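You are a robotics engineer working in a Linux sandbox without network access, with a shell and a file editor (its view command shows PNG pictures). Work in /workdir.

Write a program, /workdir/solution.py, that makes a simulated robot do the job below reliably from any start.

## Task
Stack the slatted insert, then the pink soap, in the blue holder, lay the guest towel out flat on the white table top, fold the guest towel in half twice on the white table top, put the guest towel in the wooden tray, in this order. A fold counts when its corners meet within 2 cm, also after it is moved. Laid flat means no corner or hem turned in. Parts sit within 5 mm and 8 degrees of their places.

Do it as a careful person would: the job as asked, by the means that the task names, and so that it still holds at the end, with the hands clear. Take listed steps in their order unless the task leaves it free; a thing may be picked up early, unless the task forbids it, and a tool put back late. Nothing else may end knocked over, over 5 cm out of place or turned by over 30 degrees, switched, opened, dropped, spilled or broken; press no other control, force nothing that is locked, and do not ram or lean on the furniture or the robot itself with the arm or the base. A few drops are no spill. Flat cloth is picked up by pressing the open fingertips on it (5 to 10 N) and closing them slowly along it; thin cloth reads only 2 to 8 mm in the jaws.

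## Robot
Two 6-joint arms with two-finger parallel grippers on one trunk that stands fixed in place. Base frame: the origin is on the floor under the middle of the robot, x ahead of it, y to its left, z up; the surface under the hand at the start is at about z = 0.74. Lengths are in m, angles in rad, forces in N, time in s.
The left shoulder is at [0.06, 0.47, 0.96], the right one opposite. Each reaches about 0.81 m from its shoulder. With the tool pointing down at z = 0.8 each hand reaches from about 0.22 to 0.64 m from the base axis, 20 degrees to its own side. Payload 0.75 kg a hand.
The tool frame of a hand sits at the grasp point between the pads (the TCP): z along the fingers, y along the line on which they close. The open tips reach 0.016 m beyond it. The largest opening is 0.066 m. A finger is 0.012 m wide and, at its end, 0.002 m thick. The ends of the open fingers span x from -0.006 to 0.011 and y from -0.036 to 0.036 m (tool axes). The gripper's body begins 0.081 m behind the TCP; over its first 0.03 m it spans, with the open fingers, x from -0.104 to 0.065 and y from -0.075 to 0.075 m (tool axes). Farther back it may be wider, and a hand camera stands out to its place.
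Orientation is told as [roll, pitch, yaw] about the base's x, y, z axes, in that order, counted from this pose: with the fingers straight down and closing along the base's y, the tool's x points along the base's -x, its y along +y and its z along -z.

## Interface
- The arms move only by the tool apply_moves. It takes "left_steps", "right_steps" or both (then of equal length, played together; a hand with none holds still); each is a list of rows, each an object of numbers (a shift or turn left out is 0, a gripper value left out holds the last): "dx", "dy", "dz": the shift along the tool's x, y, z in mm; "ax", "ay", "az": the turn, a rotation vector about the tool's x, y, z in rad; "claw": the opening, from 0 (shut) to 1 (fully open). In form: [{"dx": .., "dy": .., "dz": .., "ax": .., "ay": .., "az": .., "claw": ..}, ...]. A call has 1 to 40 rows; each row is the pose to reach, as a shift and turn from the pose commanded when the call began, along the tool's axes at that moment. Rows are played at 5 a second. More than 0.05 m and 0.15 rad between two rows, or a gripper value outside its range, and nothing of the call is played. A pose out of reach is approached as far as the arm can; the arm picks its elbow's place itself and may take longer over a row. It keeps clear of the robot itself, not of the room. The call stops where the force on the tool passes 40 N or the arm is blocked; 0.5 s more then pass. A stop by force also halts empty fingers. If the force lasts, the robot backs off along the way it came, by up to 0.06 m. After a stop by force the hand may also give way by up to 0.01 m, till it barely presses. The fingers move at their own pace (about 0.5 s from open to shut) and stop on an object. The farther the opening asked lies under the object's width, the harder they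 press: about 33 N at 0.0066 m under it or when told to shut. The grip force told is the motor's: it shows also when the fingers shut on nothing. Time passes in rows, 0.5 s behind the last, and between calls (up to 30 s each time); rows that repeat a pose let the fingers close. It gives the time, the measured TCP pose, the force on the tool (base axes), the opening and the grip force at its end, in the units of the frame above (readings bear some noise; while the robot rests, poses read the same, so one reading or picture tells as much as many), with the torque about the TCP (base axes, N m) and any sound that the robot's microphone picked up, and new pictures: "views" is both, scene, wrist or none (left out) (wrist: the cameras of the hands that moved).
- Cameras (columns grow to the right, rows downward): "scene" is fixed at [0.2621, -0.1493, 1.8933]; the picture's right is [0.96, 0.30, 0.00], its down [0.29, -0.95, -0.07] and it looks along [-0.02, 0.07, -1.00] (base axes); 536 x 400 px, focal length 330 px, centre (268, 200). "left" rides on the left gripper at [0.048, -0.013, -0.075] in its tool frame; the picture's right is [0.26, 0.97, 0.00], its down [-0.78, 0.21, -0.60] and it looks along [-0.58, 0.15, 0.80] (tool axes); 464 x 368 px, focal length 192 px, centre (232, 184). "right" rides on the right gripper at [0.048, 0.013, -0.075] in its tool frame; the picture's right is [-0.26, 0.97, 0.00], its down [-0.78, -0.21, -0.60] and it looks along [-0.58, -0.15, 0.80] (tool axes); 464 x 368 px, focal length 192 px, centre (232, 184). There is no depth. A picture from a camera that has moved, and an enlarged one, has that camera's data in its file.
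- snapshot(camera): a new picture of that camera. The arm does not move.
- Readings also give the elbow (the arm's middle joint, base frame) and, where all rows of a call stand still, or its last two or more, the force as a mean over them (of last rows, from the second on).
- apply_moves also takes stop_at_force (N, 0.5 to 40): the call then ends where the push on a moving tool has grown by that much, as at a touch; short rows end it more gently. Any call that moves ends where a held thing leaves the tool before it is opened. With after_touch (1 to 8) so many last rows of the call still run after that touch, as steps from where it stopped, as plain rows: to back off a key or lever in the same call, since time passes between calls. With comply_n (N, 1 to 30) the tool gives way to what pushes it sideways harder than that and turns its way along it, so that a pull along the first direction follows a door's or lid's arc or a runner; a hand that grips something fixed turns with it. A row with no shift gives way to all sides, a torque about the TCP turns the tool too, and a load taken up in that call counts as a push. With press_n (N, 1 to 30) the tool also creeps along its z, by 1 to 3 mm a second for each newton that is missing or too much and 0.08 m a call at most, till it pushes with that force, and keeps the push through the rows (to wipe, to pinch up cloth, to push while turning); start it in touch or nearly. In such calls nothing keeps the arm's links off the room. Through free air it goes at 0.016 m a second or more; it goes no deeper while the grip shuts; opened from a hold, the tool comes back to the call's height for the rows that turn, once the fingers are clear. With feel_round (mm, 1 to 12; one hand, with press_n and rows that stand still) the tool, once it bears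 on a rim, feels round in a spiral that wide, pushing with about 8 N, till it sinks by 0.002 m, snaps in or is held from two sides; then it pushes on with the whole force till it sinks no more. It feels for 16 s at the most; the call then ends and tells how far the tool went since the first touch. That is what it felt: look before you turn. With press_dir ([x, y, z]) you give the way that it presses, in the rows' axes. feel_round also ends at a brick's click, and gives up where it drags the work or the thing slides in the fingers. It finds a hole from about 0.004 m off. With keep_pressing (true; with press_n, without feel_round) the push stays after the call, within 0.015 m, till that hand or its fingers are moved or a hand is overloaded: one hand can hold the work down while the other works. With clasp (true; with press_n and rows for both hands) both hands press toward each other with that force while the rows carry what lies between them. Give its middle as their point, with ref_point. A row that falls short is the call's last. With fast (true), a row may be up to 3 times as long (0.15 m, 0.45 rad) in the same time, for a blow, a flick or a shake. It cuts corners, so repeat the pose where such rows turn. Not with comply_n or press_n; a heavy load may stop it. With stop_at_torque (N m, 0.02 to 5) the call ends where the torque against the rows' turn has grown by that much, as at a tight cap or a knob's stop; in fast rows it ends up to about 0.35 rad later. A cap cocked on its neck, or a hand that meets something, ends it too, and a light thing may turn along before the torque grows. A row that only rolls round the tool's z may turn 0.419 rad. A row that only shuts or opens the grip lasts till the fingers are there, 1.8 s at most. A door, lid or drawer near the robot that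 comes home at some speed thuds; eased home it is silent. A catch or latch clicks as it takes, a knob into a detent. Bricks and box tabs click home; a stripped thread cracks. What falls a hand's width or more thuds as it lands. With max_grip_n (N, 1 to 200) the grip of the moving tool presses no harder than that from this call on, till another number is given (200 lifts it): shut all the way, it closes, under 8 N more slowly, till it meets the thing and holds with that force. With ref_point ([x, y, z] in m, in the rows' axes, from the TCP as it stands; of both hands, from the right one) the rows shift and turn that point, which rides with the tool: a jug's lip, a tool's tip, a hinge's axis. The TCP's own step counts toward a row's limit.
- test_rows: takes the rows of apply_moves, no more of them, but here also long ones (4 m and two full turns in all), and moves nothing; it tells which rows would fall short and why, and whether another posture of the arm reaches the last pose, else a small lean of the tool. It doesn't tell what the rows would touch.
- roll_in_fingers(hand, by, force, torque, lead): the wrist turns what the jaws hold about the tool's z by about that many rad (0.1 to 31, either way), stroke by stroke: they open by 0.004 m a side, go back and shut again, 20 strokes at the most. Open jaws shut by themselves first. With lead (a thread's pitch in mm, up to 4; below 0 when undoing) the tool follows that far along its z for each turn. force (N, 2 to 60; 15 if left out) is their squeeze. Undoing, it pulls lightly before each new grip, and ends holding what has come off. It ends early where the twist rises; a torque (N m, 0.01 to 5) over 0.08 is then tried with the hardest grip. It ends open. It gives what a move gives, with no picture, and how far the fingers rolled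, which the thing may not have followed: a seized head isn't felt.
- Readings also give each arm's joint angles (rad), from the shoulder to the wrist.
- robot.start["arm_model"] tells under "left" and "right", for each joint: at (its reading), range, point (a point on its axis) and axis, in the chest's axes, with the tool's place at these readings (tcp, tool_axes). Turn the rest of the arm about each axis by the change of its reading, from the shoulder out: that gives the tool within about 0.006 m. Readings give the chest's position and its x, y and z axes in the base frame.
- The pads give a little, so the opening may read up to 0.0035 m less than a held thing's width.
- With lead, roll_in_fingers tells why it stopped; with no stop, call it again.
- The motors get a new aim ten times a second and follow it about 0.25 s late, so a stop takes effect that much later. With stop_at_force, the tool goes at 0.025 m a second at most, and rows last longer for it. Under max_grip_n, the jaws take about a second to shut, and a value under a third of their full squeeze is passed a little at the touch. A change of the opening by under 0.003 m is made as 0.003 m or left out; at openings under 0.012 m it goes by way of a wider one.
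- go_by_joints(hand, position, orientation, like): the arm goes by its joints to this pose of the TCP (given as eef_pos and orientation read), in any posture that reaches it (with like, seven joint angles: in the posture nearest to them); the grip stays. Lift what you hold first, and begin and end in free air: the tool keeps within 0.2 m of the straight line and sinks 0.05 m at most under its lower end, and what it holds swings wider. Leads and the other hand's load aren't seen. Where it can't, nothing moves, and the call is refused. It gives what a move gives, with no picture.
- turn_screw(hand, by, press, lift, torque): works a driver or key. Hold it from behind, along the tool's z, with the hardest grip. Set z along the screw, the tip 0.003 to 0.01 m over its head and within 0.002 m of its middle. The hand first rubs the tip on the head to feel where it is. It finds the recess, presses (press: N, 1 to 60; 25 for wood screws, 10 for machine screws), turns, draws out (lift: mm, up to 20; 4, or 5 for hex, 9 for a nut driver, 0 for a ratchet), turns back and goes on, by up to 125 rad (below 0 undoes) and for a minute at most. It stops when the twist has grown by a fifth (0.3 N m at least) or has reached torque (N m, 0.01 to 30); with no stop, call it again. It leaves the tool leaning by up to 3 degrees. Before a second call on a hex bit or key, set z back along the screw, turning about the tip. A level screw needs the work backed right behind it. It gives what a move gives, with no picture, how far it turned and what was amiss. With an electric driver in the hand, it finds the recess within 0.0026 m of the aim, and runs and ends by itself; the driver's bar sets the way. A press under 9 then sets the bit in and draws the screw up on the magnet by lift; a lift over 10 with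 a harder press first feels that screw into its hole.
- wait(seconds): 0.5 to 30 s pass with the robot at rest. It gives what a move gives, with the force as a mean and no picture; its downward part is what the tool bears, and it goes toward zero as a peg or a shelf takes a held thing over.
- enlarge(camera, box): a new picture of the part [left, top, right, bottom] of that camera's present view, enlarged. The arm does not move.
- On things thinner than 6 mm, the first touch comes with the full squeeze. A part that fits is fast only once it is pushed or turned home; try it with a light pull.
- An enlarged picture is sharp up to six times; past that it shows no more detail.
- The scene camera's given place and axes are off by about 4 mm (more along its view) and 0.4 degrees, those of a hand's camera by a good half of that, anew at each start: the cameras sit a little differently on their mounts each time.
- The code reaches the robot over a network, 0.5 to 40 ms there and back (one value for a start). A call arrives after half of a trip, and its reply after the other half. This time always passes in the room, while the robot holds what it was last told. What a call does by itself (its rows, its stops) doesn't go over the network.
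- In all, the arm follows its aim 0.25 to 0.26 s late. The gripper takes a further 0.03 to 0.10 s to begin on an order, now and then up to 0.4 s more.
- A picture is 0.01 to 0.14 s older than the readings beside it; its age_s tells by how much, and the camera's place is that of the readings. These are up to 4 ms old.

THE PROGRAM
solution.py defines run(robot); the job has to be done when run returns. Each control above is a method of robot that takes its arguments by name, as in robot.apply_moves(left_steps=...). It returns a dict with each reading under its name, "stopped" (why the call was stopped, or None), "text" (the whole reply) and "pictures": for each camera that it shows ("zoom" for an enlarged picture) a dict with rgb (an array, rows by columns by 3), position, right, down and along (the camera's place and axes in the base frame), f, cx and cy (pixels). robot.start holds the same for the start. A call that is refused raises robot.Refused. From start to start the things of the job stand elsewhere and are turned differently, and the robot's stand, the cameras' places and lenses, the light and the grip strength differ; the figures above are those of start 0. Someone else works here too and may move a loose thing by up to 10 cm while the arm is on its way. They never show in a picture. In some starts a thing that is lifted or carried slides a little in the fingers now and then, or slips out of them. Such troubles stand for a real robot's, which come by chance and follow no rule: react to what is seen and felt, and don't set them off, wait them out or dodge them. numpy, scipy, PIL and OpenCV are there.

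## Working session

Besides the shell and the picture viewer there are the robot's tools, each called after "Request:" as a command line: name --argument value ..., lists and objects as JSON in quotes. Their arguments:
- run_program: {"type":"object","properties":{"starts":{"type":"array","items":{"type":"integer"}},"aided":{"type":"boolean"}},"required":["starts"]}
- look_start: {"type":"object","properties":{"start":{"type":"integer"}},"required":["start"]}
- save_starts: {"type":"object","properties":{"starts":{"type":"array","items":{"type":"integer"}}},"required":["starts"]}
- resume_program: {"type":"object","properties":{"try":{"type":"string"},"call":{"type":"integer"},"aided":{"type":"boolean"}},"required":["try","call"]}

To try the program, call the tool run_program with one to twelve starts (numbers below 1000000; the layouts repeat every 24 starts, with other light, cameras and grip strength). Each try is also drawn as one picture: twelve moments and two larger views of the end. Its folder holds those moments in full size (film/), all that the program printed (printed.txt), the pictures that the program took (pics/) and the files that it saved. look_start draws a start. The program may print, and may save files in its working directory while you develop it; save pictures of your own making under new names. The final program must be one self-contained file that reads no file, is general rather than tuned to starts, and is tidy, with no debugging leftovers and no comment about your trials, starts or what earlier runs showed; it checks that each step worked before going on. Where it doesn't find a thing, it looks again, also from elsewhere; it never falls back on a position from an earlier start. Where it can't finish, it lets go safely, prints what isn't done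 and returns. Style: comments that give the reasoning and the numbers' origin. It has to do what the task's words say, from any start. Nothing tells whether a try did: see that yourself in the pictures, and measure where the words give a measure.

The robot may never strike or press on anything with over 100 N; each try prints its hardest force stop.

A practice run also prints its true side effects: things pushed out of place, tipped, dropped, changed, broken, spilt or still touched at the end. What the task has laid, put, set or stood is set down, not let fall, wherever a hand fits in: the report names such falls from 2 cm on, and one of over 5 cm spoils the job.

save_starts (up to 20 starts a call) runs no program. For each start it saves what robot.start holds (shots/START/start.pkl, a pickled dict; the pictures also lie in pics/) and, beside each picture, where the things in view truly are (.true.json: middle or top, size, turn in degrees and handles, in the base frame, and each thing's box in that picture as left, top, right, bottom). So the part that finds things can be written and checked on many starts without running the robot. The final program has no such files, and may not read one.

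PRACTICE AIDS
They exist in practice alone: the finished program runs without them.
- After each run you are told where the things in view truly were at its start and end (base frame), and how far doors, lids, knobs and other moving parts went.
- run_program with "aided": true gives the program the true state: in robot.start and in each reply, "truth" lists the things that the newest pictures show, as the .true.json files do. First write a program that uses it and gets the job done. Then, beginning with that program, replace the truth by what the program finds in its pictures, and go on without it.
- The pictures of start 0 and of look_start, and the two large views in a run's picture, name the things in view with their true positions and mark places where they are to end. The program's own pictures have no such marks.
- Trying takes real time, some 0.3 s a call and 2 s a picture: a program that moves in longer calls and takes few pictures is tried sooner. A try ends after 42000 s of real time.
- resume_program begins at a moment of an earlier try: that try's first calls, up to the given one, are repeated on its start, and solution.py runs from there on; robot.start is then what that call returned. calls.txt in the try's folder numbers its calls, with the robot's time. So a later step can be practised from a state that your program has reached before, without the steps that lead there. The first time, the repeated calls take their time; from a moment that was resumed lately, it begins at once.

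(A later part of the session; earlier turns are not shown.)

```bash
cd /workdir; cat dev/parts/5_*
```

```text
# ------------------------------------------------------------------ the towel

Tip = namedtuple('Tip', 'xy inward angle')
HALF_SPAN = 0.185  # of the hands on a long side: taut enough to hang flat, and too slack to draw a ridge in the hem
CORNER_DEPTH = 0.015  # a pinch nearer to the corner loses it, a deeper one leaves a kink
RETRIES = (0.0, 0.005, -0.003, 0.010)  # added to a pinch's depth after so many misses, as the same pinch would miss again
# The holds on the end of the once folded towel: how far in from the end and from the side, how far turned inward, how far
# leaning forward, and how far rolled. The left hand closes across the two free corners, which binds them into one cone.
# The crease is too stiff to buckle, so the right hand closes along it and beside it, with its near finger on the table.
# Any deeper, its pleat would leave a flap too long to spring open.
Hold = namedtuple('Hold', 'ahead inward toe lean roll')
END_HOLDS = {LEFT: Hold(0.020, 0.019, 0.7, 0.4, 0.0), RIGHT: Hold(0.016, 0.035, 1.55, 0.68, -0.13)}


def tips(cloth):
    """The corners of an outline that are sharper than 115 degrees, judged over 25 mm to either side."""
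    outline = cloth.outline
    back, ahead = np.roll(outline, 12, 0) - outline, np.roll(outline, -12, 0) - outline
    angles = np.arctan2(cross(ahead, back), np.sum(ahead * back, 1)) % (2 * np.pi)
    sharpest = np.min([np.roll(angles, k) for k in range(-12, 13)], 0)
    return [Tip(outline[k], heading(ahead[k]) + angles[k] / 2, angles[k])
            for k in np.flatnonzero((angles == sharpest) & (angles < 2.0))]


def hem_contrast(cloth, a, b):
    """How clearly an edge shows along the middle of the way from a to about b, where it shows least."""
    share, normal = np.linspace(0.3, 0.7, 30)[:, None], across(heading(b - a))
    bows, skews = (g.reshape(-1, 1, 1) for g in np.meshgrid(np.linspace(-0.012, 0.012, 9), np.linspace(-0.03, 0.03, 21)))
    lines = a + share * (b - a) + (4 * share * (1 - share) * bows + share * skews) * normal
    light = [cloth.view.sample(cloth.view.light, lines + normal * side, cloth.z) for side in (-0.003, 0, 0.003)]
    return np.nan_to_num(np.ptp(np.reshape(light, (3, -1, 6, 5)).mean(3), axis=0)).min(1).max()


def lies_flat(cloth):
    """Whether the outline is the whole rectangle: full in area, with no side short and no corner missing."""
    corners = quadrangle(cloth.outline)
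    sides = np.linalg.norm(np.roll(corners, -1, 0) - corners, axis=1)
    missing = cKDTree(cloth.outline).query(corners)[0]
    log('  sides', mm(sides), mm(missing))  #D
    return (area(cloth.outline) > 0.96 * TOWEL_LENGTH * TOWEL_WIDTH and missing.max() < 0.010 and
            np.all(sides > np.tile([TOWEL_LENGTH - 0.018, TOWEL_WIDTH - 0.008], 2)))


def lies_folded(cloth, folds):
    """Whether the outline has the size of so many clean folds. Corners that miss each other add
    half of the miss to the size across the crease, and all of it to the size along the crease."""
    spot, length, width = bounding_box(cloth.outline)
    u, v = ((cloth.outline - spot[:2]) @ np.array([along(spot[2]), across(spot[2])]).T).T
    ends = [np.ptp(v[abs(u - side * (length / 2 - 0.025)) < 0.006]) for side in (-1, 1)]
    log('  size', folds, mm([length, width]), mm(ends), area(cloth.outline) / length / width)  #D
    if folds == 1 and not all(0.120 < end < 0.150 for end in ends):
        return False
    least, most = {1: ((0.385, 0.125), (0.420, 0.160)), 2: ((0.180, 0.125), (0.215, 0.158))}[folds]
    return least[0] < length < most[0] and least[1] < width < most[1] and area(cloth.outline) > 0.85 * length * width


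def prongs(view, corner):
    """Seen from the side, each layer of a folded corner ends in an upright edge, 4 mm tall like the cloth.
    Gives the direction across the line of sight, and the reach in that direction and the height of each such edge."""
    out, pitch = across(heading(corner - view.origin[:2])), 0.00025
    steps = np.arange(-0.04, 0.04, pitch)
    reach, height = np.meshgrid(steps, TABLE_Z + 0.015 + steps)
    mask = view.sample(view.mask('towel'), corner + reach[..., None] * out, height[..., None]) > 0.5
    profile = np.where(mask, reach, -1).max(1)
    upright = (abs(np.roll(profile, 2) - np.roll(profile, -2)) < 3.5 * pitch) & (profile > max(profile.max() - 0.026, -0.04))
    rows = np.flatnonzero(upright)
    edges = [run for run in np.split(rows, np.flatnonzero(np.diff(rows) > 1) + 1) if len(run) * pitch > 0.001]
    layers = [part for run in edges for part in np.array_split(run, int(len(run) * pitch / 0.004 + 0.8))]
    return out, [(profile[part].mean(), steps[part].mean()) for part in layers]


def triangulated(sights, count):
    """Where so many corners lie against each other, from the prongs of those three sights that agree best; None if none do."""
    best = 0.0015, None
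    for three in combinations([sight for sight in sights if len(sight[1]) < 7], 3):
        outs = np.array([out for out, _ in three])
        for choice in product(*(combinations(seen, count) for _, seen in three)):
            reach, height = np.moveaxis(choice - np.mean(choice, 1, keepdims=True), 2, 0)
            places = np.linalg.pinv(outs) @ reach
            misfit = abs(outs @ places - reach).max() * 2 + np.ptp(height, axis=0).max() / 4
            if misfit < best[0]:
                best = misfit, places.T
    log('  prongs', [len(s[1]) for s in sights], count, best[0] * 1000, best[1] is not None and mm(best[1][1:] - best[1][0]))  #D
    return best[1]


def nipping_pose(xy, z, way, gap):
    """Pointing along a way as flatly as the gripper's body allows, one finger over the other, with the lower tip at that place."""
    half, lean = gap / 2 + 0.002, 0.9
    return pose(xy + along(way) * half * np.cos(lean), z + half * np.sin(lean), way - np.pi / 2, along(way) * lean)


class Towel:
    """Spreads, folds and stows the towel. It is worked with its long sides along y, where both hands reach it."""

    def __init__(self, arms, eyes):
        self.arms, self.eyes = arms, eyes
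        self.tray = eyes.find(['tray'], ['tray'])['tray']
        beside_tray = shell('tray', self.tray, 0)[:, 1].max() + 0.03
        self.middle = max(beside_tray + TOWEL_LENGTH / 2, 0.0)  # y of the flat towel
        self.lane = max(beside_tray + TOWEL_WIDTH / 4 + 0.01, 0.0)  # y of the strip, once it is turned along x
        self.near = max(0.255, eyes.near_edge + 0.012)  # nearer than that, the grippers would meet the robot's platform
        self.stack = None  # where the holder stands
        self.last_held = None
        self.folds = self.attempts = self.misses = 0
        self.half_length = 0.195  # of the second fold's lower half: half of the towel, less what the bend takes up
        self.facing = 0.0  # about where the folded towel points, with its first crease on the right
        log('zone', self.middle, self.near, eyes.left_edge)  #D

    def needs(self, holder, slack=0.0):
        """Whether a holder at that spot would be in the way: of the turned strip, of the
        fingers round the flat towel, or of the towel drawn to the left."""
        x, y, _ = shell('holder', holder, 0).min(0) + slack
        return x < (0.71 if y < self.lane + 0.10 else self.near + 0.33 if y < self.middle + 0.26 else 0.52)

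    def sight_tray(self):
        """Ties the right hand to the map by the tray, from two sides, as cloth is too vague for a first tie."""
        self.tray = self.eyes.find(['tray'], ['tray'])['tray']
        near_end = self.tray[:2] - along(wrap(self.tray[2], np.pi)) * 0.09
        for yaw in (0.0, 1.6):
            self.eyes.hover(RIGHT, pose(near_end, 0, yaw), 'tray', self.tray, height=0.13)
        return True

    def leaning_forward(self, hand, p):
        """The pose, leaning as far as the reach asks in the one way that keeps the fingertips level; or None."""
        leaned = (p + np.r_[0, 0, 0, 0, along(p[3]) * lean] for lean in np.arange(0, 0.7, 0.05))
        return next((q for q in leaned if reachable(hand, shifted(q, *-self.arms.bias[hand][6:]))), None)

    def pinching_pose(self, hand, tip, either_way=False):
        """Front towards the cloth, closing across the corner; where the reach asks for it, the hand turns away from its
        shoulder by up to 0.8 rad. None if that is not enough. Turned right about, it leaves a twist in the corner."""
        xy = tip.xy + along(tip.inward) * (CORNER_DEPTH + RETRIES[self.misses % 4])
        out = azimuth(hand, xy)
        if xy[0] < 0.24 or dist(xy, self.stack) < 0.09:
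            return None
        fronts = (tip.inward, tip.inward + np.pi) if either_way else (tip.inward,)
        poses = (self.leaning_forward(hand, pose(xy, TABLE_Z, yaw)) for front in fronts
                 for yaw in out + np.linspace(np.clip(wrap(front - out), -2.7, 2.7), 0, 20) if abs(wrap(yaw - front)) < 0.8)
        return next((p for p in poses if p is not None and not self.on_rim(p)), None)

    def on_rim(self, p):
        """Whether an open fingertip would come down within 12 mm of the tray's rim."""
        fingers = p[:2] - self.tray[:2] + np.outer([-0.03, 0, 0.03], across(p[3]))
        outside = abs(fingers @ np.array([along(self.tray[2]), across(self.tray[2])]).T) - np.array(SHAPES['tray'][:2]) / 2
        return outside.max(1).max() > -0.018 and outside.max(1).min() < 0.012

    def approach(self, cloth, poses, gap, apart=0.0):
        """Ties the hands to the cloth from above: a camera that leans far sees the edge too glancingly."""
        arms = self.arms
        over = {h: pose(p[:2] - p[4:] * 0.03 + [0, apart * SIDE[h]], p[2] + 0.06, p[3], p[4:] * [0.45, 0.2]) for h, p in poses.items()}
        arms.move({h: [at_height(p, max(min(arms.aim[h][2], 0.90), 0.83)), p] for h, p in over.items()}, gap=gap)
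        for h, p in poses.items():
            self.eyes.tie_to_cloth(h, cloth, p)

    def pinch(self, cloth, poses, layers=1):
        """Presses the open fingertips down, closes them, and makes sure that they hold cloth. A second
        layer comes along only with the full opening and a press that keeps it from sliding under the first."""
        arms, (gap, force, apart) = self.arms, (0.059, 6.0, 0.0) if layers == 1 else (OPEN, 10.0, 0.04)
        self.approach(cloth, poses, gap, apart)
        arms.move({h: shifted(p, dz=0.03) for h, p in poses.items()}, step=0.015)
        arms.move({h: shifted(p, dz=0.007 + 0.011 * np.linalg.norm(p[4:])) for h, p in poses.items()}, step=0.005)
        arms.bear(poses, force)
        log('  pinch', *[(h[0], mm(p), mm(arms.where(h) - p)[:3], arms.reply[h + '_contact_force'][2]) for h, p in poses.items()])  #D
        arms.jaws(poses, 0.0)
        arms.move({h: shifted(arms.aim[h], dz=0.02 * layers) for h in poses}, step=0.01)
        log('  gaps', mm([arms.gap(h) * 10 for h in poses]))  #D
        if layers == 2: self.eyes.view(LEFT); log('NOTE', 'g' + '/'.join(str(mm(arms.gap(h) * 10)) for h in poses) + 'z%d' % mm(np.sort(corners()[..., -1].ravel())[-2:][0]))  #D
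        self.misses += 1
        if any(arms.gap(h) < 0.0015 for h in poses):
            raise Setback('the pinch did not take the cloth')
        self.misses = 0

    def abreast(self, path, toe, half=HALF_SPAN):
        """Takes both hands side by side through some (x, z), their fronts turned inward by toe."""
        self.arms.move({h: [pose([x, self.middle + half * SIDE[h]], z, -toe * SIDE[h]) for x, z in path] for h in HANDS})

    def release(self, hands=HANDS):
        arms, hands = self.arms, sorted(self.arms.holding & set(hands))
        self.last_held = np.mean([arms.aim[h][:2] for h in hands], 0)
        arms.move({h: at_height(arms.aim[h], min(arms.aim[h][2], 0.775)) for h in hands}, step=0.01)
        arms.jaws(hands, 0.04)
        arms.move({h: shifted(arms.aim[h], dz=0.04) for h in hands}, step=0.01)

    def join_in(self, hand, choose):
        """While one hand holds on, the other pinches the tip that choose finds in a new picture. False if there is none."""
        for _ in range(3):
            self.arms.park([hand])
            cloth = self.eyes.cloth(TABLE_Z + LAYER)
            check_cloth(cloth)  #D
            tip = cloth and choose(cloth)
            p = tip and self.pinching_pose(hand, tip, either_way=True)
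            if p is None:
                break
            with suppress(Setback):
                self.pinch(cloth, {hand: p})
                return True
            self.arms.jaws([hand], OPEN)
        return False

    def take_diagonal(self, cloth, inside):
        """Hangs the towel from a tip and draws it along the table. What trails last is a true corner, and if it lies
        a diagonal away (0.48, less the pinch and some slack), so is the held tip: then the right hand takes it too."""
        arms, middle = self.arms, cloth.outline.mean(0) if inside is None else inside
        away_from = middle if self.last_held is None else self.last_held
        found = sorted(tips(cloth), key=lambda tip: -dist(tip.xy, away_from)) if inside is None else []
        choices = ((h, self.pinching_pose(h, tip)) for h in HANDS for tip in found + [Tip(middle, azimuth(h, middle), 0)])
        hand, p = next(((h, p) for h, p in choices if p is not None), (None, None))
        if hand is None:
            raise Setback('the towel is out of reach')
        self.last_held = p[:2]
        self.pinch(cloth, {hand: p})
        if hand == RIGHT:  # it can only bring the towel over to the left hand
            arms.move({RIGHT: [pose((p[:2] + [0.42, -0.2]) / 2, 1.1, (p[3] + 1.2) / 2), pose([0.34, 0.0], 1.25, 1.2), pose([0.36, 0.16], 0.79, 1.2)]})
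            return False
        path = [(0.34, 0.10, 1.25), (0.32, -0.11, 1.25), (0.32, -0.11, 1.22), (0.35, 0.12, 1.06), (0.39, 0.44, 0.80)]
        arms.move({LEFT: [pose((p[:2] + middle) / 2, 1.05, (p[3] - np.pi / 2) / 2)] + [pose(q, q[2], -np.pi / 2) for q in path]})

        def tail(drawn):
            tip = min(tips(drawn), key=lambda t: t.xy[1], default=None)
            log('  span', tip and (mm(dist(tip.xy, arms.aim[LEFT])), mm(tip.xy), mm(tip.angle)))  #D
            return tip if tip and dist(tip.xy, arms.aim[LEFT]) > 0.44 else None

        return self.join_in(RIGHT, tail)

    def top_peak(self, cloth, hands):
        """Of the two corners that show when the diagonal is laid out, the one on the upper flap, and the hand nearer to it.
        Its long hem shows all the way to the other hand; lifting the lower flap instead would drape the upper one over it."""
        best = 0.065, None, None  # the weave alone gives up to 0.055
        for hand in hands:
            partner = self.arms.aim[OTHER[hand]][:2]
            for tip in tips(cloth):
                if abs(dist(tip.xy, partner) - TOWEL_LENGTH + 0.02) < 0.025 and abs(tip.xy[0] - partner[0]) > 0.13:
                    contrast = hem_contrast(cloth, tip.xy, partner)
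                    log('  peak', hand, mm(tip.xy), mm(dist(tip.xy, partner)), mm(tip.angle), contrast, self.pinching_pose(hand, tip) is not None)  #D
< truncated lines 235-305 >
...lacker, the strip comes out bowed
        self.pinch(cloth, poses)
        path = [(0.225, 0.82), (0.17, 1.03), (0.30, 1.03), (0.30, 1.03), (0.29, 1.0), (0.26, 0.985), (0.15, 0.98), (0.10, 0.93), (0.08, 0.90)]
        self.abreast([(self.near + x, z) for x, z in path], toe, half)
        # The upper layer will be the inner one of the second fold and have 2 cm to spare at the left end, so it is laid
        # short there. At the right end it is laid 1 cm over, which the lower layer makes up when it is drawn to the tray.
        allowance = {LEFT: (-0.002, -0.013), RIGHT: (0.010, -0.007)}
        for stages in ([(-0.118, 0.89), (-0.108, 0.85), (-0.07, 0.82), (-0.05, 0.80)], [(-0.025, 0.775), (-0.005, 0.756)]):
            lower = {h: self.corner_ahead(h) for h in HANDS}
            log('  lower', mm(list(lower.values())), mm(corners())); _S['z'] = corners()[..., -1]  #D
            middle = (lower[LEFT][1] + lower[RIGHT][1]) / 2
            goals = {h: shifted(pose([lower[h][0], middle + half * SIDE[h]], 0, -toe * SIDE[h]), *allowance[h]) for h in HANDS}
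            arms.move({h: [shifted(goals[h], x, 0, z) for x, z in stages] for h in HANDS}, step=0.015)
        self.release()
        self.folds, self.facing = 1, -np.pi / 2

    def wheel(self, cloth, goal):
        """Slides and turns the strip under 3 N from the fingertips of both hands. They stand evenly about its
        middle, or it would bend, and draw a little apart; it turns first and nears the tray last."""
        arms, spot = self.arms, self.spot_of(cloth)
        span = 0.12 - 0.8 * goal[1]  # the wider the straighter, but this is as far ahead as the right hand gets
        back = max(spot[0] + span * np.cos(spot[2]) - goal[0] - span, 0)

        def on_strip(hand, done, z):
            s, side = spot + (goal - spot) * [done, done ** 2, done], SIDE[hand]
            lean = 0.3 if hand == LEFT else 0.8 + s[2] / 3
            return pose(s[:2] - along(s[2]) * (back + side * (span + 0.006 * done)), z, s[2] + 0.8 - 0.6 * side, along(-0.9 * side) * lean)

        self.approach(cloth, {h: on_strip(h, 0, TABLE_Z + 0.010) for h in HANDS}, 0.012)
        arms.move({h: on_strip(h, 0, TABLE_Z + 0.018) for h in HANDS}, step=0.008)
        arms.bear(HANDS, 3.0)
        self.facing = (spot[2] + goal[2]) / 2  # near enough, wherever the move may stop
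        arms.move({h: [on_strip(h, k / 6, arms.aim[h][2]) for k in range(1, 7)] for h in HANDS}, step=0.01, force=3.0)
        arms.move({h: shifted(arms.aim[h], dz=0.05) for h in HANDS}, step=0.015)

    def far_end(self, z):
        """The strip's far left corner and its heading. The hems are wavy, so the heading is taken from the crease."""
        drawn = self.eyes.cloth(z)
        check_cloth(drawn)  #D
        if drawn is None:
            raise Setback('the strip does not show')
        outline = drawn.outline[drawn.own & (drawn.outline[:, 0] > drawn.outline[:, 0].max() - 0.15)]
        if len(outline) < 120 or not 0.46 < outline[:, 0].max() < 0.57:
            raise Setback('the strip has not come along')
        crease = outline[(outline[:, 1] < outline[:, 1].min() + 0.03) & (outline[:, 0] < outline[:, 0].max() - 0.02)]
        way = wrap(heading(fit_line(crease)[1]), np.pi) if len(crease) > 20 else 0.0
        u, v = outline @ along(way), outline @ across(way)
        u, v = u[u > u.max() - 0.04], v[u > u.max() - 0.04]
        return along(way) * np.median(u[np.argsort(abs(v - v.max() + 0.04))[:25]]) + across(way) * v.max(), way

    def lower_half(self, corner, way, z):
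        """The length from the fold to the strip's far end, which may have slid ahead; None if the fold is hidden."""
        view = self.eyes.view('scene', corner - along(way) * 0.1 - across(way) * 0.07, 0.15)
        edge = np.vstack(view.contours('towel') + [np.zeros((0, 2))])
        seen = view.ground(edge, z) - corner
        u = seen[view.own(edge) & (abs(seen @ across(way) + 0.045) < 0.03)] @ along(way)
        fold, end = u[u < -0.17], u[u > -0.008]
        log('  half', len(fold), len(end), len(fold) and mm(np.median(fold)), len(end) and mm(np.median(end)), mm(self.arms.aim[LEFT][0] - corner[0]))  #D
        return (np.median(end) if len(end) > 5 else 0.0) - np.median(fold) if len(fold) > 5 else None

    def fold_across(self, cloth):
        """Lifts the strip's near end by both corners, draws it back till the hands reach the far end too,
        and turns it over like a page, the hands rolling along with the cloth."""
        arms, (near_left, near_right, far_right, far_left) = self.arms, quadrangle(cloth.outline)
        end, way = {LEFT: near_left, RIGHT: near_right}, heading(far_left + far_right - near_left - near_right)
        deeper = RETRIES[self.misses % 4] / 2

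        def at(hand, ahead, z, turned=0.0, wider=0.0):
            hold, side = END_HOLDS[hand], SIDE[hand]
            xy, yaw = end[hand] + along(way) * ahead + across(way) * side * (wider - hold.inward), way - side * hold.toe
            p = rolled(pose(xy, z, yaw, along(yaw) * hold.lean), hold.roll + 0.85 * turned)
            return p - [0, 0, 0, 0, 0, (0.1 + 0.2 * side) * turned]  # fingers that point inward let the corners fall outward

        self.pinch(cloth, {h: at(h, END_HOLDS[h].ahead + deeper, TABLE_Z + 0.003) for h in HANDS}, layers=2)
        arms.move({h: [at(h, 0.02, 0.87), at(h, 0.24 - near_left[0], 0.915, 0.1)] for h in HANDS}, step=0.02)
        corner, way = self.far_end(cloth.z)
        log('  end', mm(corner), way, mm([arms.gap(h) * 10 for h in HANDS]))  #D
        # The right hand leads by 8 mm; else the left one would pull alone, and turn the lower half.
        end = {LEFT: corner + across(way) * 0.005, RIGHT: corner + along(way) * 0.008 - across(way) * (dist(near_left, near_right) + 0.002)}
        path = [(-0.21, 0.895, 0.5), (-0.14, 0.85, 0.85), (-0.09, 0.785, 1.0)]
        # Let go, the end springs 5 to 8 cm ahead of the hands, so it is the fold's place that tells where it
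        # will land. The fold rolls on by about half of the hands' way, and they go on till it is at the middle.
        for _ in range(5):
            arms.move({h: [at(h, *stage) for stage in path] for h in HANDS}, step=0.02)
            ahead, length = path[-1][0], self.lower_half(corner, way, cloth.z)
            further = min(-0.06 if length is None else ahead + 1.6 * (length - self.half_length), -0.04)
            if further < ahead + 0.003:
                break
            path = [(further, 0.785, 1.0)]
        arms.jaws(HANDS, 0.04)
        self.folds, self.facing = 2, 0.0
        arms.move({h: [at(h, ahead + 0.045, 0.80, 0.8, 0.01), at(h, 0, 0.85, 0.5, 0.03)] for h in HANDS}, step=0.012)

    def shove(self, hand, cloth, goal):
        """Slides and turns the folded towel under 3 N from the open fingertips; its layers cling together and keep their places."""
        arms, spot = self.arms, self.spot_of(cloth)
        turn = wrap(goal[2] - spot[2])
        yaw = azimuth(hand, spot) - turn / 2
        self.approach(cloth, {hand: pose(spot, TABLE_Z + 0.02, yaw)}, OPEN)
        arms.move({hand: pose(spot, TABLE_Z + 0.028, yaw)}, step=0.006)
        arms.bear([hand], 3.0)
        arms.move({hand: pose(goal, arms.aim[hand][2], yaw + turn)}, step=0.008, force=3.0)
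        self.facing = goal[2]
        arms.move({hand: shifted(arms.aim[hand], dz=0.05)}, step=0.015)

    def spot_of(self, cloth):
        """The folded towel's middle, and its heading towards the end where the four corners are to meet."""
        spot = bounding_box(cloth.outline)[0]
        return np.r_[spot[:2], self.facing + wrap(spot[2] - self.facing, np.pi)]

    def corner_spread(self, cloth, in_tray):
        """The greatest distance between the corners, from low pictures taken on an arc round them; None if they do not
        show. On the table all four must; in the tray the camera looks over the rim, and the lowest ones may be hidden."""
        arms, (spot, length, width) = self.arms, bounding_box(cloth.outline)
        end, sights = self.spot_of(cloth)[2], []
        corner = spot[:2] + along(end) * length / 2 + across(end) * width / 2
        hand, back, height, arc = ((RIGHT, 0.17, 0.047, [(0.45, 0.45), (0.95, 0.2)]) if in_tray else
                                   (LEFT, 0.25, 0.009, [(1.2, 0.3), (0.55, 0.15)]))
        for k, (bearing, lean) in enumerate(np.linspace(*arc, 4)):
            p = pose(corner - along(end - bearing) * back, TABLE_Z + height, end - bearing, along(end - bearing) * lean)
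            if k == 0:
                arms.move({hand: at_height(p, 0.87)}, gap=OPEN)
            arms.move({hand: p}, step=0.015)
            self.eyes.view(hand)
            v = self.eyes.view(hand, corner, 0.045)
            sights.append(prongs(v, corner))
            with open('low.pkl', 'ab') as o: _pk.dump((_S['n'], v.origin, v.axes, v.white, corner, end, corners()), o)  #D
        arms.park([hand])
        for count in (4, 3, 2) if in_tray else (4,):
            found = triangulated(sights, count)
            if found is not None:
                log('NOTE', 'M%d=%d' % (count, mm(max(dist(a, b) for a, b in combinations(found, 2)))))  #D
                return max(dist(a, b) for a, b in combinations(found, 2))
        log('NOTE', 'M?')  #D
        return None

    def start_over(self, cloth):
        """Gives up folds that do not count. A pinch at a corner would lift all layers as they are, so the
        towel is taken by the face of its top layer, some centimetres inside the free corner."""
        spot, ahead = self.spot_of(cloth), 0.06 if self.folds == 2 else -0.14
        self.folds = 0
        self.attempts += 1
        log('NOTE', 'REDO')  #D
        self.spread(cloth, spot[:2] + along(spot[2]) * ahead + across(spot[2]) * 0.025)

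    def nip(self, cloth, crease, way):
        """Slides the lower finger under the two creases and brings the upper one down on them."""
        arms, gap = self.arms, 0.05
        before = nipping_pose(crease - along(way) * 0.025, TABLE_Z + 0.005, way, gap)
        arms.move({RIGHT: pose(before, 0.92, before[3], before[4:] / 3)})
        self.approach(cloth, {RIGHT: before}, gap)
        arms.move({RIGHT: shifted(before, dz=0.025)}, step=0.015)
        arms.move({RIGHT: before}, step=0.006)
        arms.settle(RIGHT)
        arms.bear([RIGHT], 0.5)
        table = TABLE_Z + 0.005 + arms.aim[RIGHT][2] - before[2]
        for depth in (0.016, 0.028):
            inside = crease + along(way) * depth
            arms.creep(RIGHT, nipping_pose(inside, table, way, gap), gap)
            for narrower in (0.038, 0.026, 0.016):  # by stages, so that the lower tip stays where it is
                arms.move({RIGHT: nipping_pose(inside, table + 0.002, way, narrower)}, step=0.003, gap=narrower)
            arms.jaws([RIGHT], 0.0)
            log('  nip', arms.gap(RIGHT) * 1000)  #D
            if arms.gap(RIGHT) > 0.005 * self.folds - 0.0025:  # one crease reads 5 mm, both read 9 to 11
                return
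        raise Setback('the jaws did not take all layers')

    def carry(self, cloth):
        """Draws the towel by its creased long side low over the tray's rim; lifted clear, it would sag and bunch."""
        arms, (spot, _, width) = self.arms, bounding_box(cloth.outline)
        end, ahead = self.spot_of(cloth)[2], 0.015  # the open end drags more, so the grip is that much nearer to it
        self.nip(cloth, spot[:2] - across(end) * width / 2 + along(end) * ahead, end + np.pi / 2)
        arms.move({RIGHT: at_height(arms.aim[RIGHT], 0.805)}, step=0.015)
        self.tray = self.eyes.survey('scene', ['tray']).get('tray', self.tray)  # it may have been moved meanwhile
        axis = wrap(self.tray[2], np.pi)

        def over_tray(leftward, z, lean=0.9):
            return pose(self.tray[:2] + along(axis) * ahead + across(axis) * leftward, z, axis, across(axis) * lean)

        arms.move({RIGHT: over_tray(0.17, 0.805)}, step=0.015)
        log('  nip', arms.gap(RIGHT) * 1000)  #D
        if arms.gap(RIGHT) < 0.0055:
            raise Setback('the towel has slipped')
        arms.move({RIGHT: [over_tray(-0.03, 0.80), over_tray(-0.053, 0.775, 0.7)]}, step=0.012)
        arms.jaws([RIGHT], 0.03)
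        arms.move({RIGHT: [over_tray(-0.08, 0.80, 0.7), over_tray(-0.10, 0.88, 0.4)]}, step=0.015)

    def step(self):
        """Takes the next step that the towel's look calls for. True once it is seen to lie folded in the tray."""
        cloth = self.eyes.find_cloth(TABLE_Z + LAYER * (1 + self.folds))
        flat = lies_flat(cloth)
        rel(self.folds)  #D
        if self.folds and not lies_folded(cloth, self.folds):
            self.start_over(cloth)
            return False
        if self.folds == 2:
            return self.stow(cloth)
        poses = flat and self.far_corners(cloth)
        spot, goal = self.spot_of(cloth), np.array([0.485, self.lane, 0.0])
        if self.folds == 1 and -0.012 < spot[0] - goal[0] and np.all(abs(spot - goal) < [0.04, 0.025, 0.12]):
            self.fold_across(cloth)
        elif self.folds == 1:
            self.wheel(cloth, goal)
        elif poses:
            self.fold_lengthwise(cloth, poses)
        else:
            self.spread(cloth)
        return False

    def stow(self, cloth):
        self.tray = self.eyes.find(['tray'], ['tray'])['tray']
        spot, axis = self.spot_of(cloth), wrap(self.tray[2], np.pi)
        extent = abs((cloth.outline - self.tray[:2]) @ np.array([along(axis), across(axis)]).T).max(0)
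        log('  extent', mm(extent), mm(wrap(spot[2] - axis, np.pi)))  #D
        if np.all(extent < np.array(SHAPES['tray'][:2]) / 2 - 0.006):  # inside its 6 mm walls
            if (self.corner_spread(cloth, in_tray=True) or 0.0) < 0.019:  # the task's 2 cm, less the error of measuring
                return True
            self.start_over(cloth)
            return False
        # Both hands reach the start of the carry, and the flat-lying gripper, 15 cm long, fits between towel and tray.
        start = np.r_[0.40, max(0.04, self.tray[1] + (0.34 + (0.40 - self.tray[0]) * np.sin(axis)) / np.cos(axis)), axis / 2]
        beside = (spot - self.tray)[:2] @ across(axis)
        if abs(beside) < 0.07:
            self.shove(RIGHT, cloth, np.r_[self.tray[:2], axis])
        elif abs(wrap(spot[2] - start[2])) > 0.4 or spot[1] > start[1] + 0.03 or beside < 0.31:
            self.shove(LEFT if spot[1] > 0 else RIGHT, cloth, start)
        elif (self.corner_spread(cloth, in_tray=False) or 1.0) < min(0.016 + 0.001 * self.attempts, 0.019):
            self.carry(cloth)  # this adds a few millimetres, so the first attempts are held to a closer fit
        else:  # the bend's share differs from towel to towel, so the next fold allows for the way that this one missed
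            overhang = bounding_box(cloth.outline)[1] - self.half_length
            self.half_length = np.clip(self.half_length + (0.003 if overhang > 0.014 else -0.003), 0.189, 0.201)
            self.start_over(cloth)
        return False
```

```bash
cd /workdir; sed -n 232,310p dev/parts/5_*; cat dev/parts/6_*; cat dev/parts/9_*
```

```text
                if abs(dist(tip.xy, partner) - TOWEL_LENGTH + 0.02) < 0.025 and abs(tip.xy[0] - partner[0]) > 0.13:
                    contrast = hem_contrast(cloth, tip.xy, partner)
                    log('  peak', hand, mm(tip.xy), mm(dist(tip.xy, partner)), mm(tip.angle), contrast, self.pinching_pose(hand, tip) is not None)  #D
                    if contrast > best[0] and tip.angle < 1.9:
                        best = contrast, hand, tip
        return best[1:]

    def take_long_side(self):
        """Goes from a hold on the diagonal to one on a long side. The lays start with a nearly level stretch
        that brushes the hanging corners back; laying the other way brings the other flap to the top."""
        inward = [(0.45, 1.08), (0.56, 1.06), (0.56, 0.97), (0.51, 0.915), (0.39, 0.895), (0.265, 0.775)]
        outward = [(0.33, 1.08), (0.26, 1.06), (0.26, 0.97), (0.30, 0.915), (0.39, 0.90), (0.52, 0.775)]
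        for k, path in enumerate((inward, outward) * 2):
            self.abreast([(x + self.near - 0.255, z) for x, z in path], np.pi / 2, half=0.222)
            cloth = self.eyes.cloth(TABLE_Z + LAYER)
            check_cloth(cloth)  #D
            hand, tip = self.top_peak(cloth, HANDS) if cloth else (None, None)
            if tip and self.pinching_pose(hand, tip, either_way=k > 0) is not None:
                self.release([hand])
                return self.join_in(hand, lambda laid: self.top_peak(laid, [hand])[1])
        return False

    def lay_out(self, inward):
        """Hangs the towel from the long side that the hands hold, and draws it onto the table behind them."""
        path = [(0.18, 0.95), (0.29, 1.04), (0.29, 1.04), (0.29, 0.99), (0.16, 0.94), (0.02, 0.77), (0.01, 0.752)]
        if inward:
            self.abreast([(self.near + x, z) for x, z in path], np.pi / 4)
        else:
            self.abreast([(self.near + 0.28 - x, z) for x, z in path], 3 * np.pi / 4)

    def side_to_lay_from(self, cloth):
        """For a towel that is nearly open: pinching poses for a long side with two clean corners, and whether it is the near
        one. What was just held is the likelier to be curled, so the other is preferred, unless its hem is tucked under."""
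        choices, middle = [], cloth.outline.mean(0)
        full_width = bounding_box(cloth.outline)[2] > TOWEL_WIDTH - 0.008
        for a, b in combinations(sorted(tips(cloth), key=lambda tip: -tip.xy[1]), 2):
            centre = (a.xy + b.xy) / 2
            if abs(dist(a.xy, b.xy) - TOWEL_LENGTH + 0.008) < 0.018 and dist(centre, middle) > 0.08 and a.xy[1] - b.xy[1] > 0.25:
                poses = {LEFT: self.pinching_pose(LEFT, a), RIGHT: self.pinching_pose(RIGHT, b)}
                log('  pair', mm(a.xy), mm(b.xy), mm(dist(a.xy, b.xy)), a.angle, b.angle, [p is not None for p in poses.values()])  #D
                if all(p is not None for p in poses.values()):
                    fresh = self.last_held is None or dist(centre, self.last_held) > 0.1
                    choices.append((fresh == full_width, poses, centre[0] < middle[0]))
        return max(choices, key=lambda choice: choice[0], default=(0, None, None))[1:]

    def spread(self, cloth, inside=None):
        poses, near = self.side_to_lay_from(cloth) if area(cloth.outline) > 0.72 * TOWEL_LENGTH * TOWEL_WIDTH else (None, None)
        if poses:
            self.pinch(cloth, poses)
            self.lay_out(inward=near)
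        elif self.take_diagonal(cloth, inside) and self.take_long_side():
            self.lay_out(inward=True)
        self.release()

    def far_corners(self, cloth):
        _, _, right, left = quadrangle(cloth.outline)
        back = heading(right - left) - np.pi / 2
        poses = {h: self.pinching_pose(h, Tip(xy, back + SIDE[h] * np.pi / 4, 0)) for h, xy in zip(HANDS, (left, right))}
        return poses if all(p is not None for p in poses.values()) else None

    def corner_ahead(self, hand):
        """The corner of the lower layer, which a hand's camera sees just beyond the corner that the hand holds."""
        view, aim = self.eyes.view(hand), self.arms.aim[hand]
        edge = np.vstack(view.contours('towel') + [np.zeros((0, 2))])
        seen = view.ground(edge, TABLE_Z + LAYER) - aim[:2]
        seen = seen[(seen[:, 0] > 0.005) & (np.linalg.norm(seen, axis=1) < 0.2)]
        if len(seen) < 20:
            raise Setback('the lower layer does not show')
        return aim[:2] + seen[np.argmax(seen @ [1, SIDE[hand]])]

    def fold_lengthwise(self, cloth, poses):
        """Lifts the far side, lays the lower half down as it hangs, and doubles back over it. A side that is
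        simply turned over rolls its hem and springs out by 4 cm; this way the hem stays flat."""
        arms, toe, half = self.arms, 1.9, HALF_SPAN + 0.007  # any slacker, the strip comes out bowed
        self.pinch(cloth, poses)
        path = [(0.225, 0.82), (0.17, 1.03), (0.30, 1.03), (0.30, 1.03), (0.29, 1.0), (0.26, 0.985), (0.15, 0.98), (0.10, 0.93), (0.08, 0.90)]
        self.abreast([(self.near + x, z) for x, z in path], toe, half)
        # The upper layer will be the inner one of the second fold and have 2 cm to spare at the left end, so it is laid
        # short there. At the right end it is laid 1 cm over, which the lower layer makes up when it is drawn to the tray.
# ------------------------------------------------------------------ the job

def persist(arms, step, tries):
    """Repeats a step till it sees its work done."""
    for _ in range(tries):
        try:
            if step():
                return True
        except (Setback, arms.robot.Refused) as setback:
            print('Setback:', setback)
            log('SETBACK', setback)  #D
            arms.let_go()
    return False


def work(arms):
    """Does the stages in their order, and gives the names of those that are not done."""
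    eyes = Eyes(arms)
    towel = Towel(arms, eyes)
    stack = Stack(arms, eyes, towel)
    _S.update(arms=arms, objs=[eyes, towel, stack])  #D
    stages = [('the insert in the holder', lambda: stack.seat('insert'), 20),
              ('the soap on the insert', lambda: stack.seat('soap'), 20),
              ('sighting the tray', towel.sight_tray, 4),
              ('the towel laid out, folded twice and in the tray', towel.step, 36)]
    undone = [name for name, *_ in dropwhile(lambda stage: persist(arms, *stage[1:]), stages)]
    report()  #D
    if not undone and not persist(arms, lambda: stack.seat('soap', 0.004) and stack.bring_home(), 15):  # the push may shift it
        undone.append('the soap still in its place')
    report()  #D
    return undone if persist(arms, stack.bring_home, 4) else undone + ['the holder back where it stood']


def run(robot):
    robot = spy(robot)  #D
    arms = Arms(robot)
    try:
        undone = work(arms)
    except (Setback, robot.Refused) as setback:
        undone = [f'the job ({setback})']
    arms.let_go()
    print('Not done: ' + '; '.join(undone) if undone else 'Done.')
import pickle as _pk
np.set_printoptions(precision=3, suppress=True, linewidth=200)
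_T, _S = {}, {'t': 0, 'n': 0}
_N = {'holder': 'soap holder', 'insert': 'slatted insert', 'soap': 'guest soap', 'tray': 'wooden tray'}
def mm(v): return (np.asarray(v) * 1000).round().astype(int).tolist()
def log(*a):
    with open('log.txt', 'a') as f: print('%d/%.0f' % (_S['n'], _S['t']), *[round(float(x), 3) if isinstance(x, float) else x for x in a], file=f)
class spy:
    def __init__(s, r): s.r = r; s.start = r.start; s.Refused = r.Refused
    def __getattr__(s, k):
        def f(**a):
            z = getattr(s.r, k)(**a); _S['n'] += 1; _S['t'] = z.get('time_s', _S['t']); _T.update({t['name']: t for t in z.get('truth') or []})
            for c, p in (z.get('pictures') or {}).items():
                q = {k: v for k, v in p.items() if k != 'rgb'}; q['png'] = cv2.imencode('.jpg', np.asarray(p['rgb'])[..., ::-1], [1, 95])[1]; q['truth'] = z.get('truth')
                with open('pics.pkl', 'ab') as o: _pk.dump((_S['n'], a.get('camera', c), c == 'zoom', q), o)
            a_ = _S.get('arms')
            if a_ and k == 'snapshot':
                with open('state.pkl', 'ab') as o: _pk.dump((_S['n'], {k: v for k, v in vars(a_).items() if k not in ('robot', 'reply')}, [{k: v for k, v in vars(x).items() if k not in ('robot', 'arms', 'eyes', 'towel', 'whole', 'grid')} for x in _S.get('objs', [])]), o)
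            return z
        return f
def true(n):
    t = _T.get(_N[n]); return None if t is None else np.r_[t['centre'][:2], np.radians(t['yaw']) + (np.pi / 2 if n == 'tray' else 0)]
def check(camera, best):
    log('survey', camera, *['%s %s %.2f%s' % (n[0], mm(s), sc, '' if true(n) is None else ' e%s' % mm(np.r_[s[:2] - true(n)[:2], wrap(s[2] - true(n)[2], np.pi)])) for n, (s, sc) in best.items()])
def report():
    if true('holder') is not None:
        print('t%.0f' % _S['t'], *['%s %s z%.3f' % (n, mm(mismatch(true(n), true('holder'))), _T[_N[n]]['centre'][2]) for n in ('insert', 'soap') if true(n) is not None])
def check_cloth(c):
    t = _T.get('guest towel')
    if c: log('cloth', area(c.outline) / TOWEL_LENGTH / TOWEL_WIDTH, mm(bounding_box(c.outline)[0]), mm(bounding_box(c.outline)[1:]), *([] if t is None else ['TRUE', t.get('lies_open'), mm(t['own_corners'])]))
def revive(robot, run=None, call=None):
    robot = spy(robot); arms = Arms(robot); p = Arms.park; Arms.park = lambda *a, **k: None
    eyes = Eyes(arms); Arms.park = p; towel = Towel.__new__(Towel); towel.arms, towel.eyes = arms, eyes; stack = Stack(arms, eyes, towel)
    if run:
        with open(f'/workdir/runs/{run}/state.pkl', 'rb') as f:
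            while True:
                n, a, objs = _pk.load(f)
                if n in (call - 1, call): break
        vars(arms).update(a)
        for x, o in zip((eyes, towel, stack), objs): vars(x).update(o)
        _S['n'] += call
    _S.update(arms=arms, objs=[eyes, towel, stack]); return arms, eyes, towel, stack
def corners(): return np.array(_T['guest towel']['own_corners']) if 'guest towel' in _T else np.zeros(1)
def variant(V):
    import os
    f = '/workdir/dev/counter'; n = int(open(f).read()) if os.path.exists(f) else 0
    open(f, 'w').write(str(n + 1)); return V[n % len(V)]
def rel(tag=''):
    c = corners()
    if c.ndim < 2 or tag == 0 or (tag == 1 and np.ptp(c[:, 0]) > .2): return
    if tag == 1:
        c = np.c_[c, _S.get('z', c[:, 2])][np.argsort(c[:, 1])]; r, l = (p[np.argsort(p[:, 3])][:, :3] for p in (c[:2], c[2:])); log('  FOLD1 right', mm(r[1] - r[0]), 'left', mm(l[1] - l[0])); return
    c = c[np.argsort(c[:, 2])]
    log('  REL', tag, mm(c[0]), mm(c[1:] - c[0]), 'max', mm(max(dist(a, b) for a, b in combinations(c, 2))))
def peek(eyes, h, tag):
    eyes.view(h); eyes.view('scene', eyes.arms.aim[h], .2); log('  peek', tag, mm(eyes.arms.where(h)), mm(eyes.arms.where(h) - eyes.arms.aim[h]), mm(corners()))
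def which(robot, points):
    h = next((t for t in robot.start.get('truth') or [] if t['name'] == 'white table top'), None); t = robot.start['time_s']
    def when(p): return next(float(re.findall(r'[\d.]+', l)[1]) for l in open(f'/workdir/runs/{p[0]}/calls.txt') if re.findall(r'\d+', l)[:1] == [str(p[1])])
    import re
    return min(points, key=lambda p: abs(when(p) - t))
def widths(c):
    s, l, w = bounding_box(c.outline); d = (c.outline - s[:2]) @ np.array([along(s[2] % np.pi), across(s[2] % np.pi)]).T
    log('  widths', mm([np.ptp(d[abs(d[:, 0] - k * (l / 2 - .022)) < .006, 1]) for k in (-1, -.8, -.4, 0, .4, .8, 1)]), mm(l))
```

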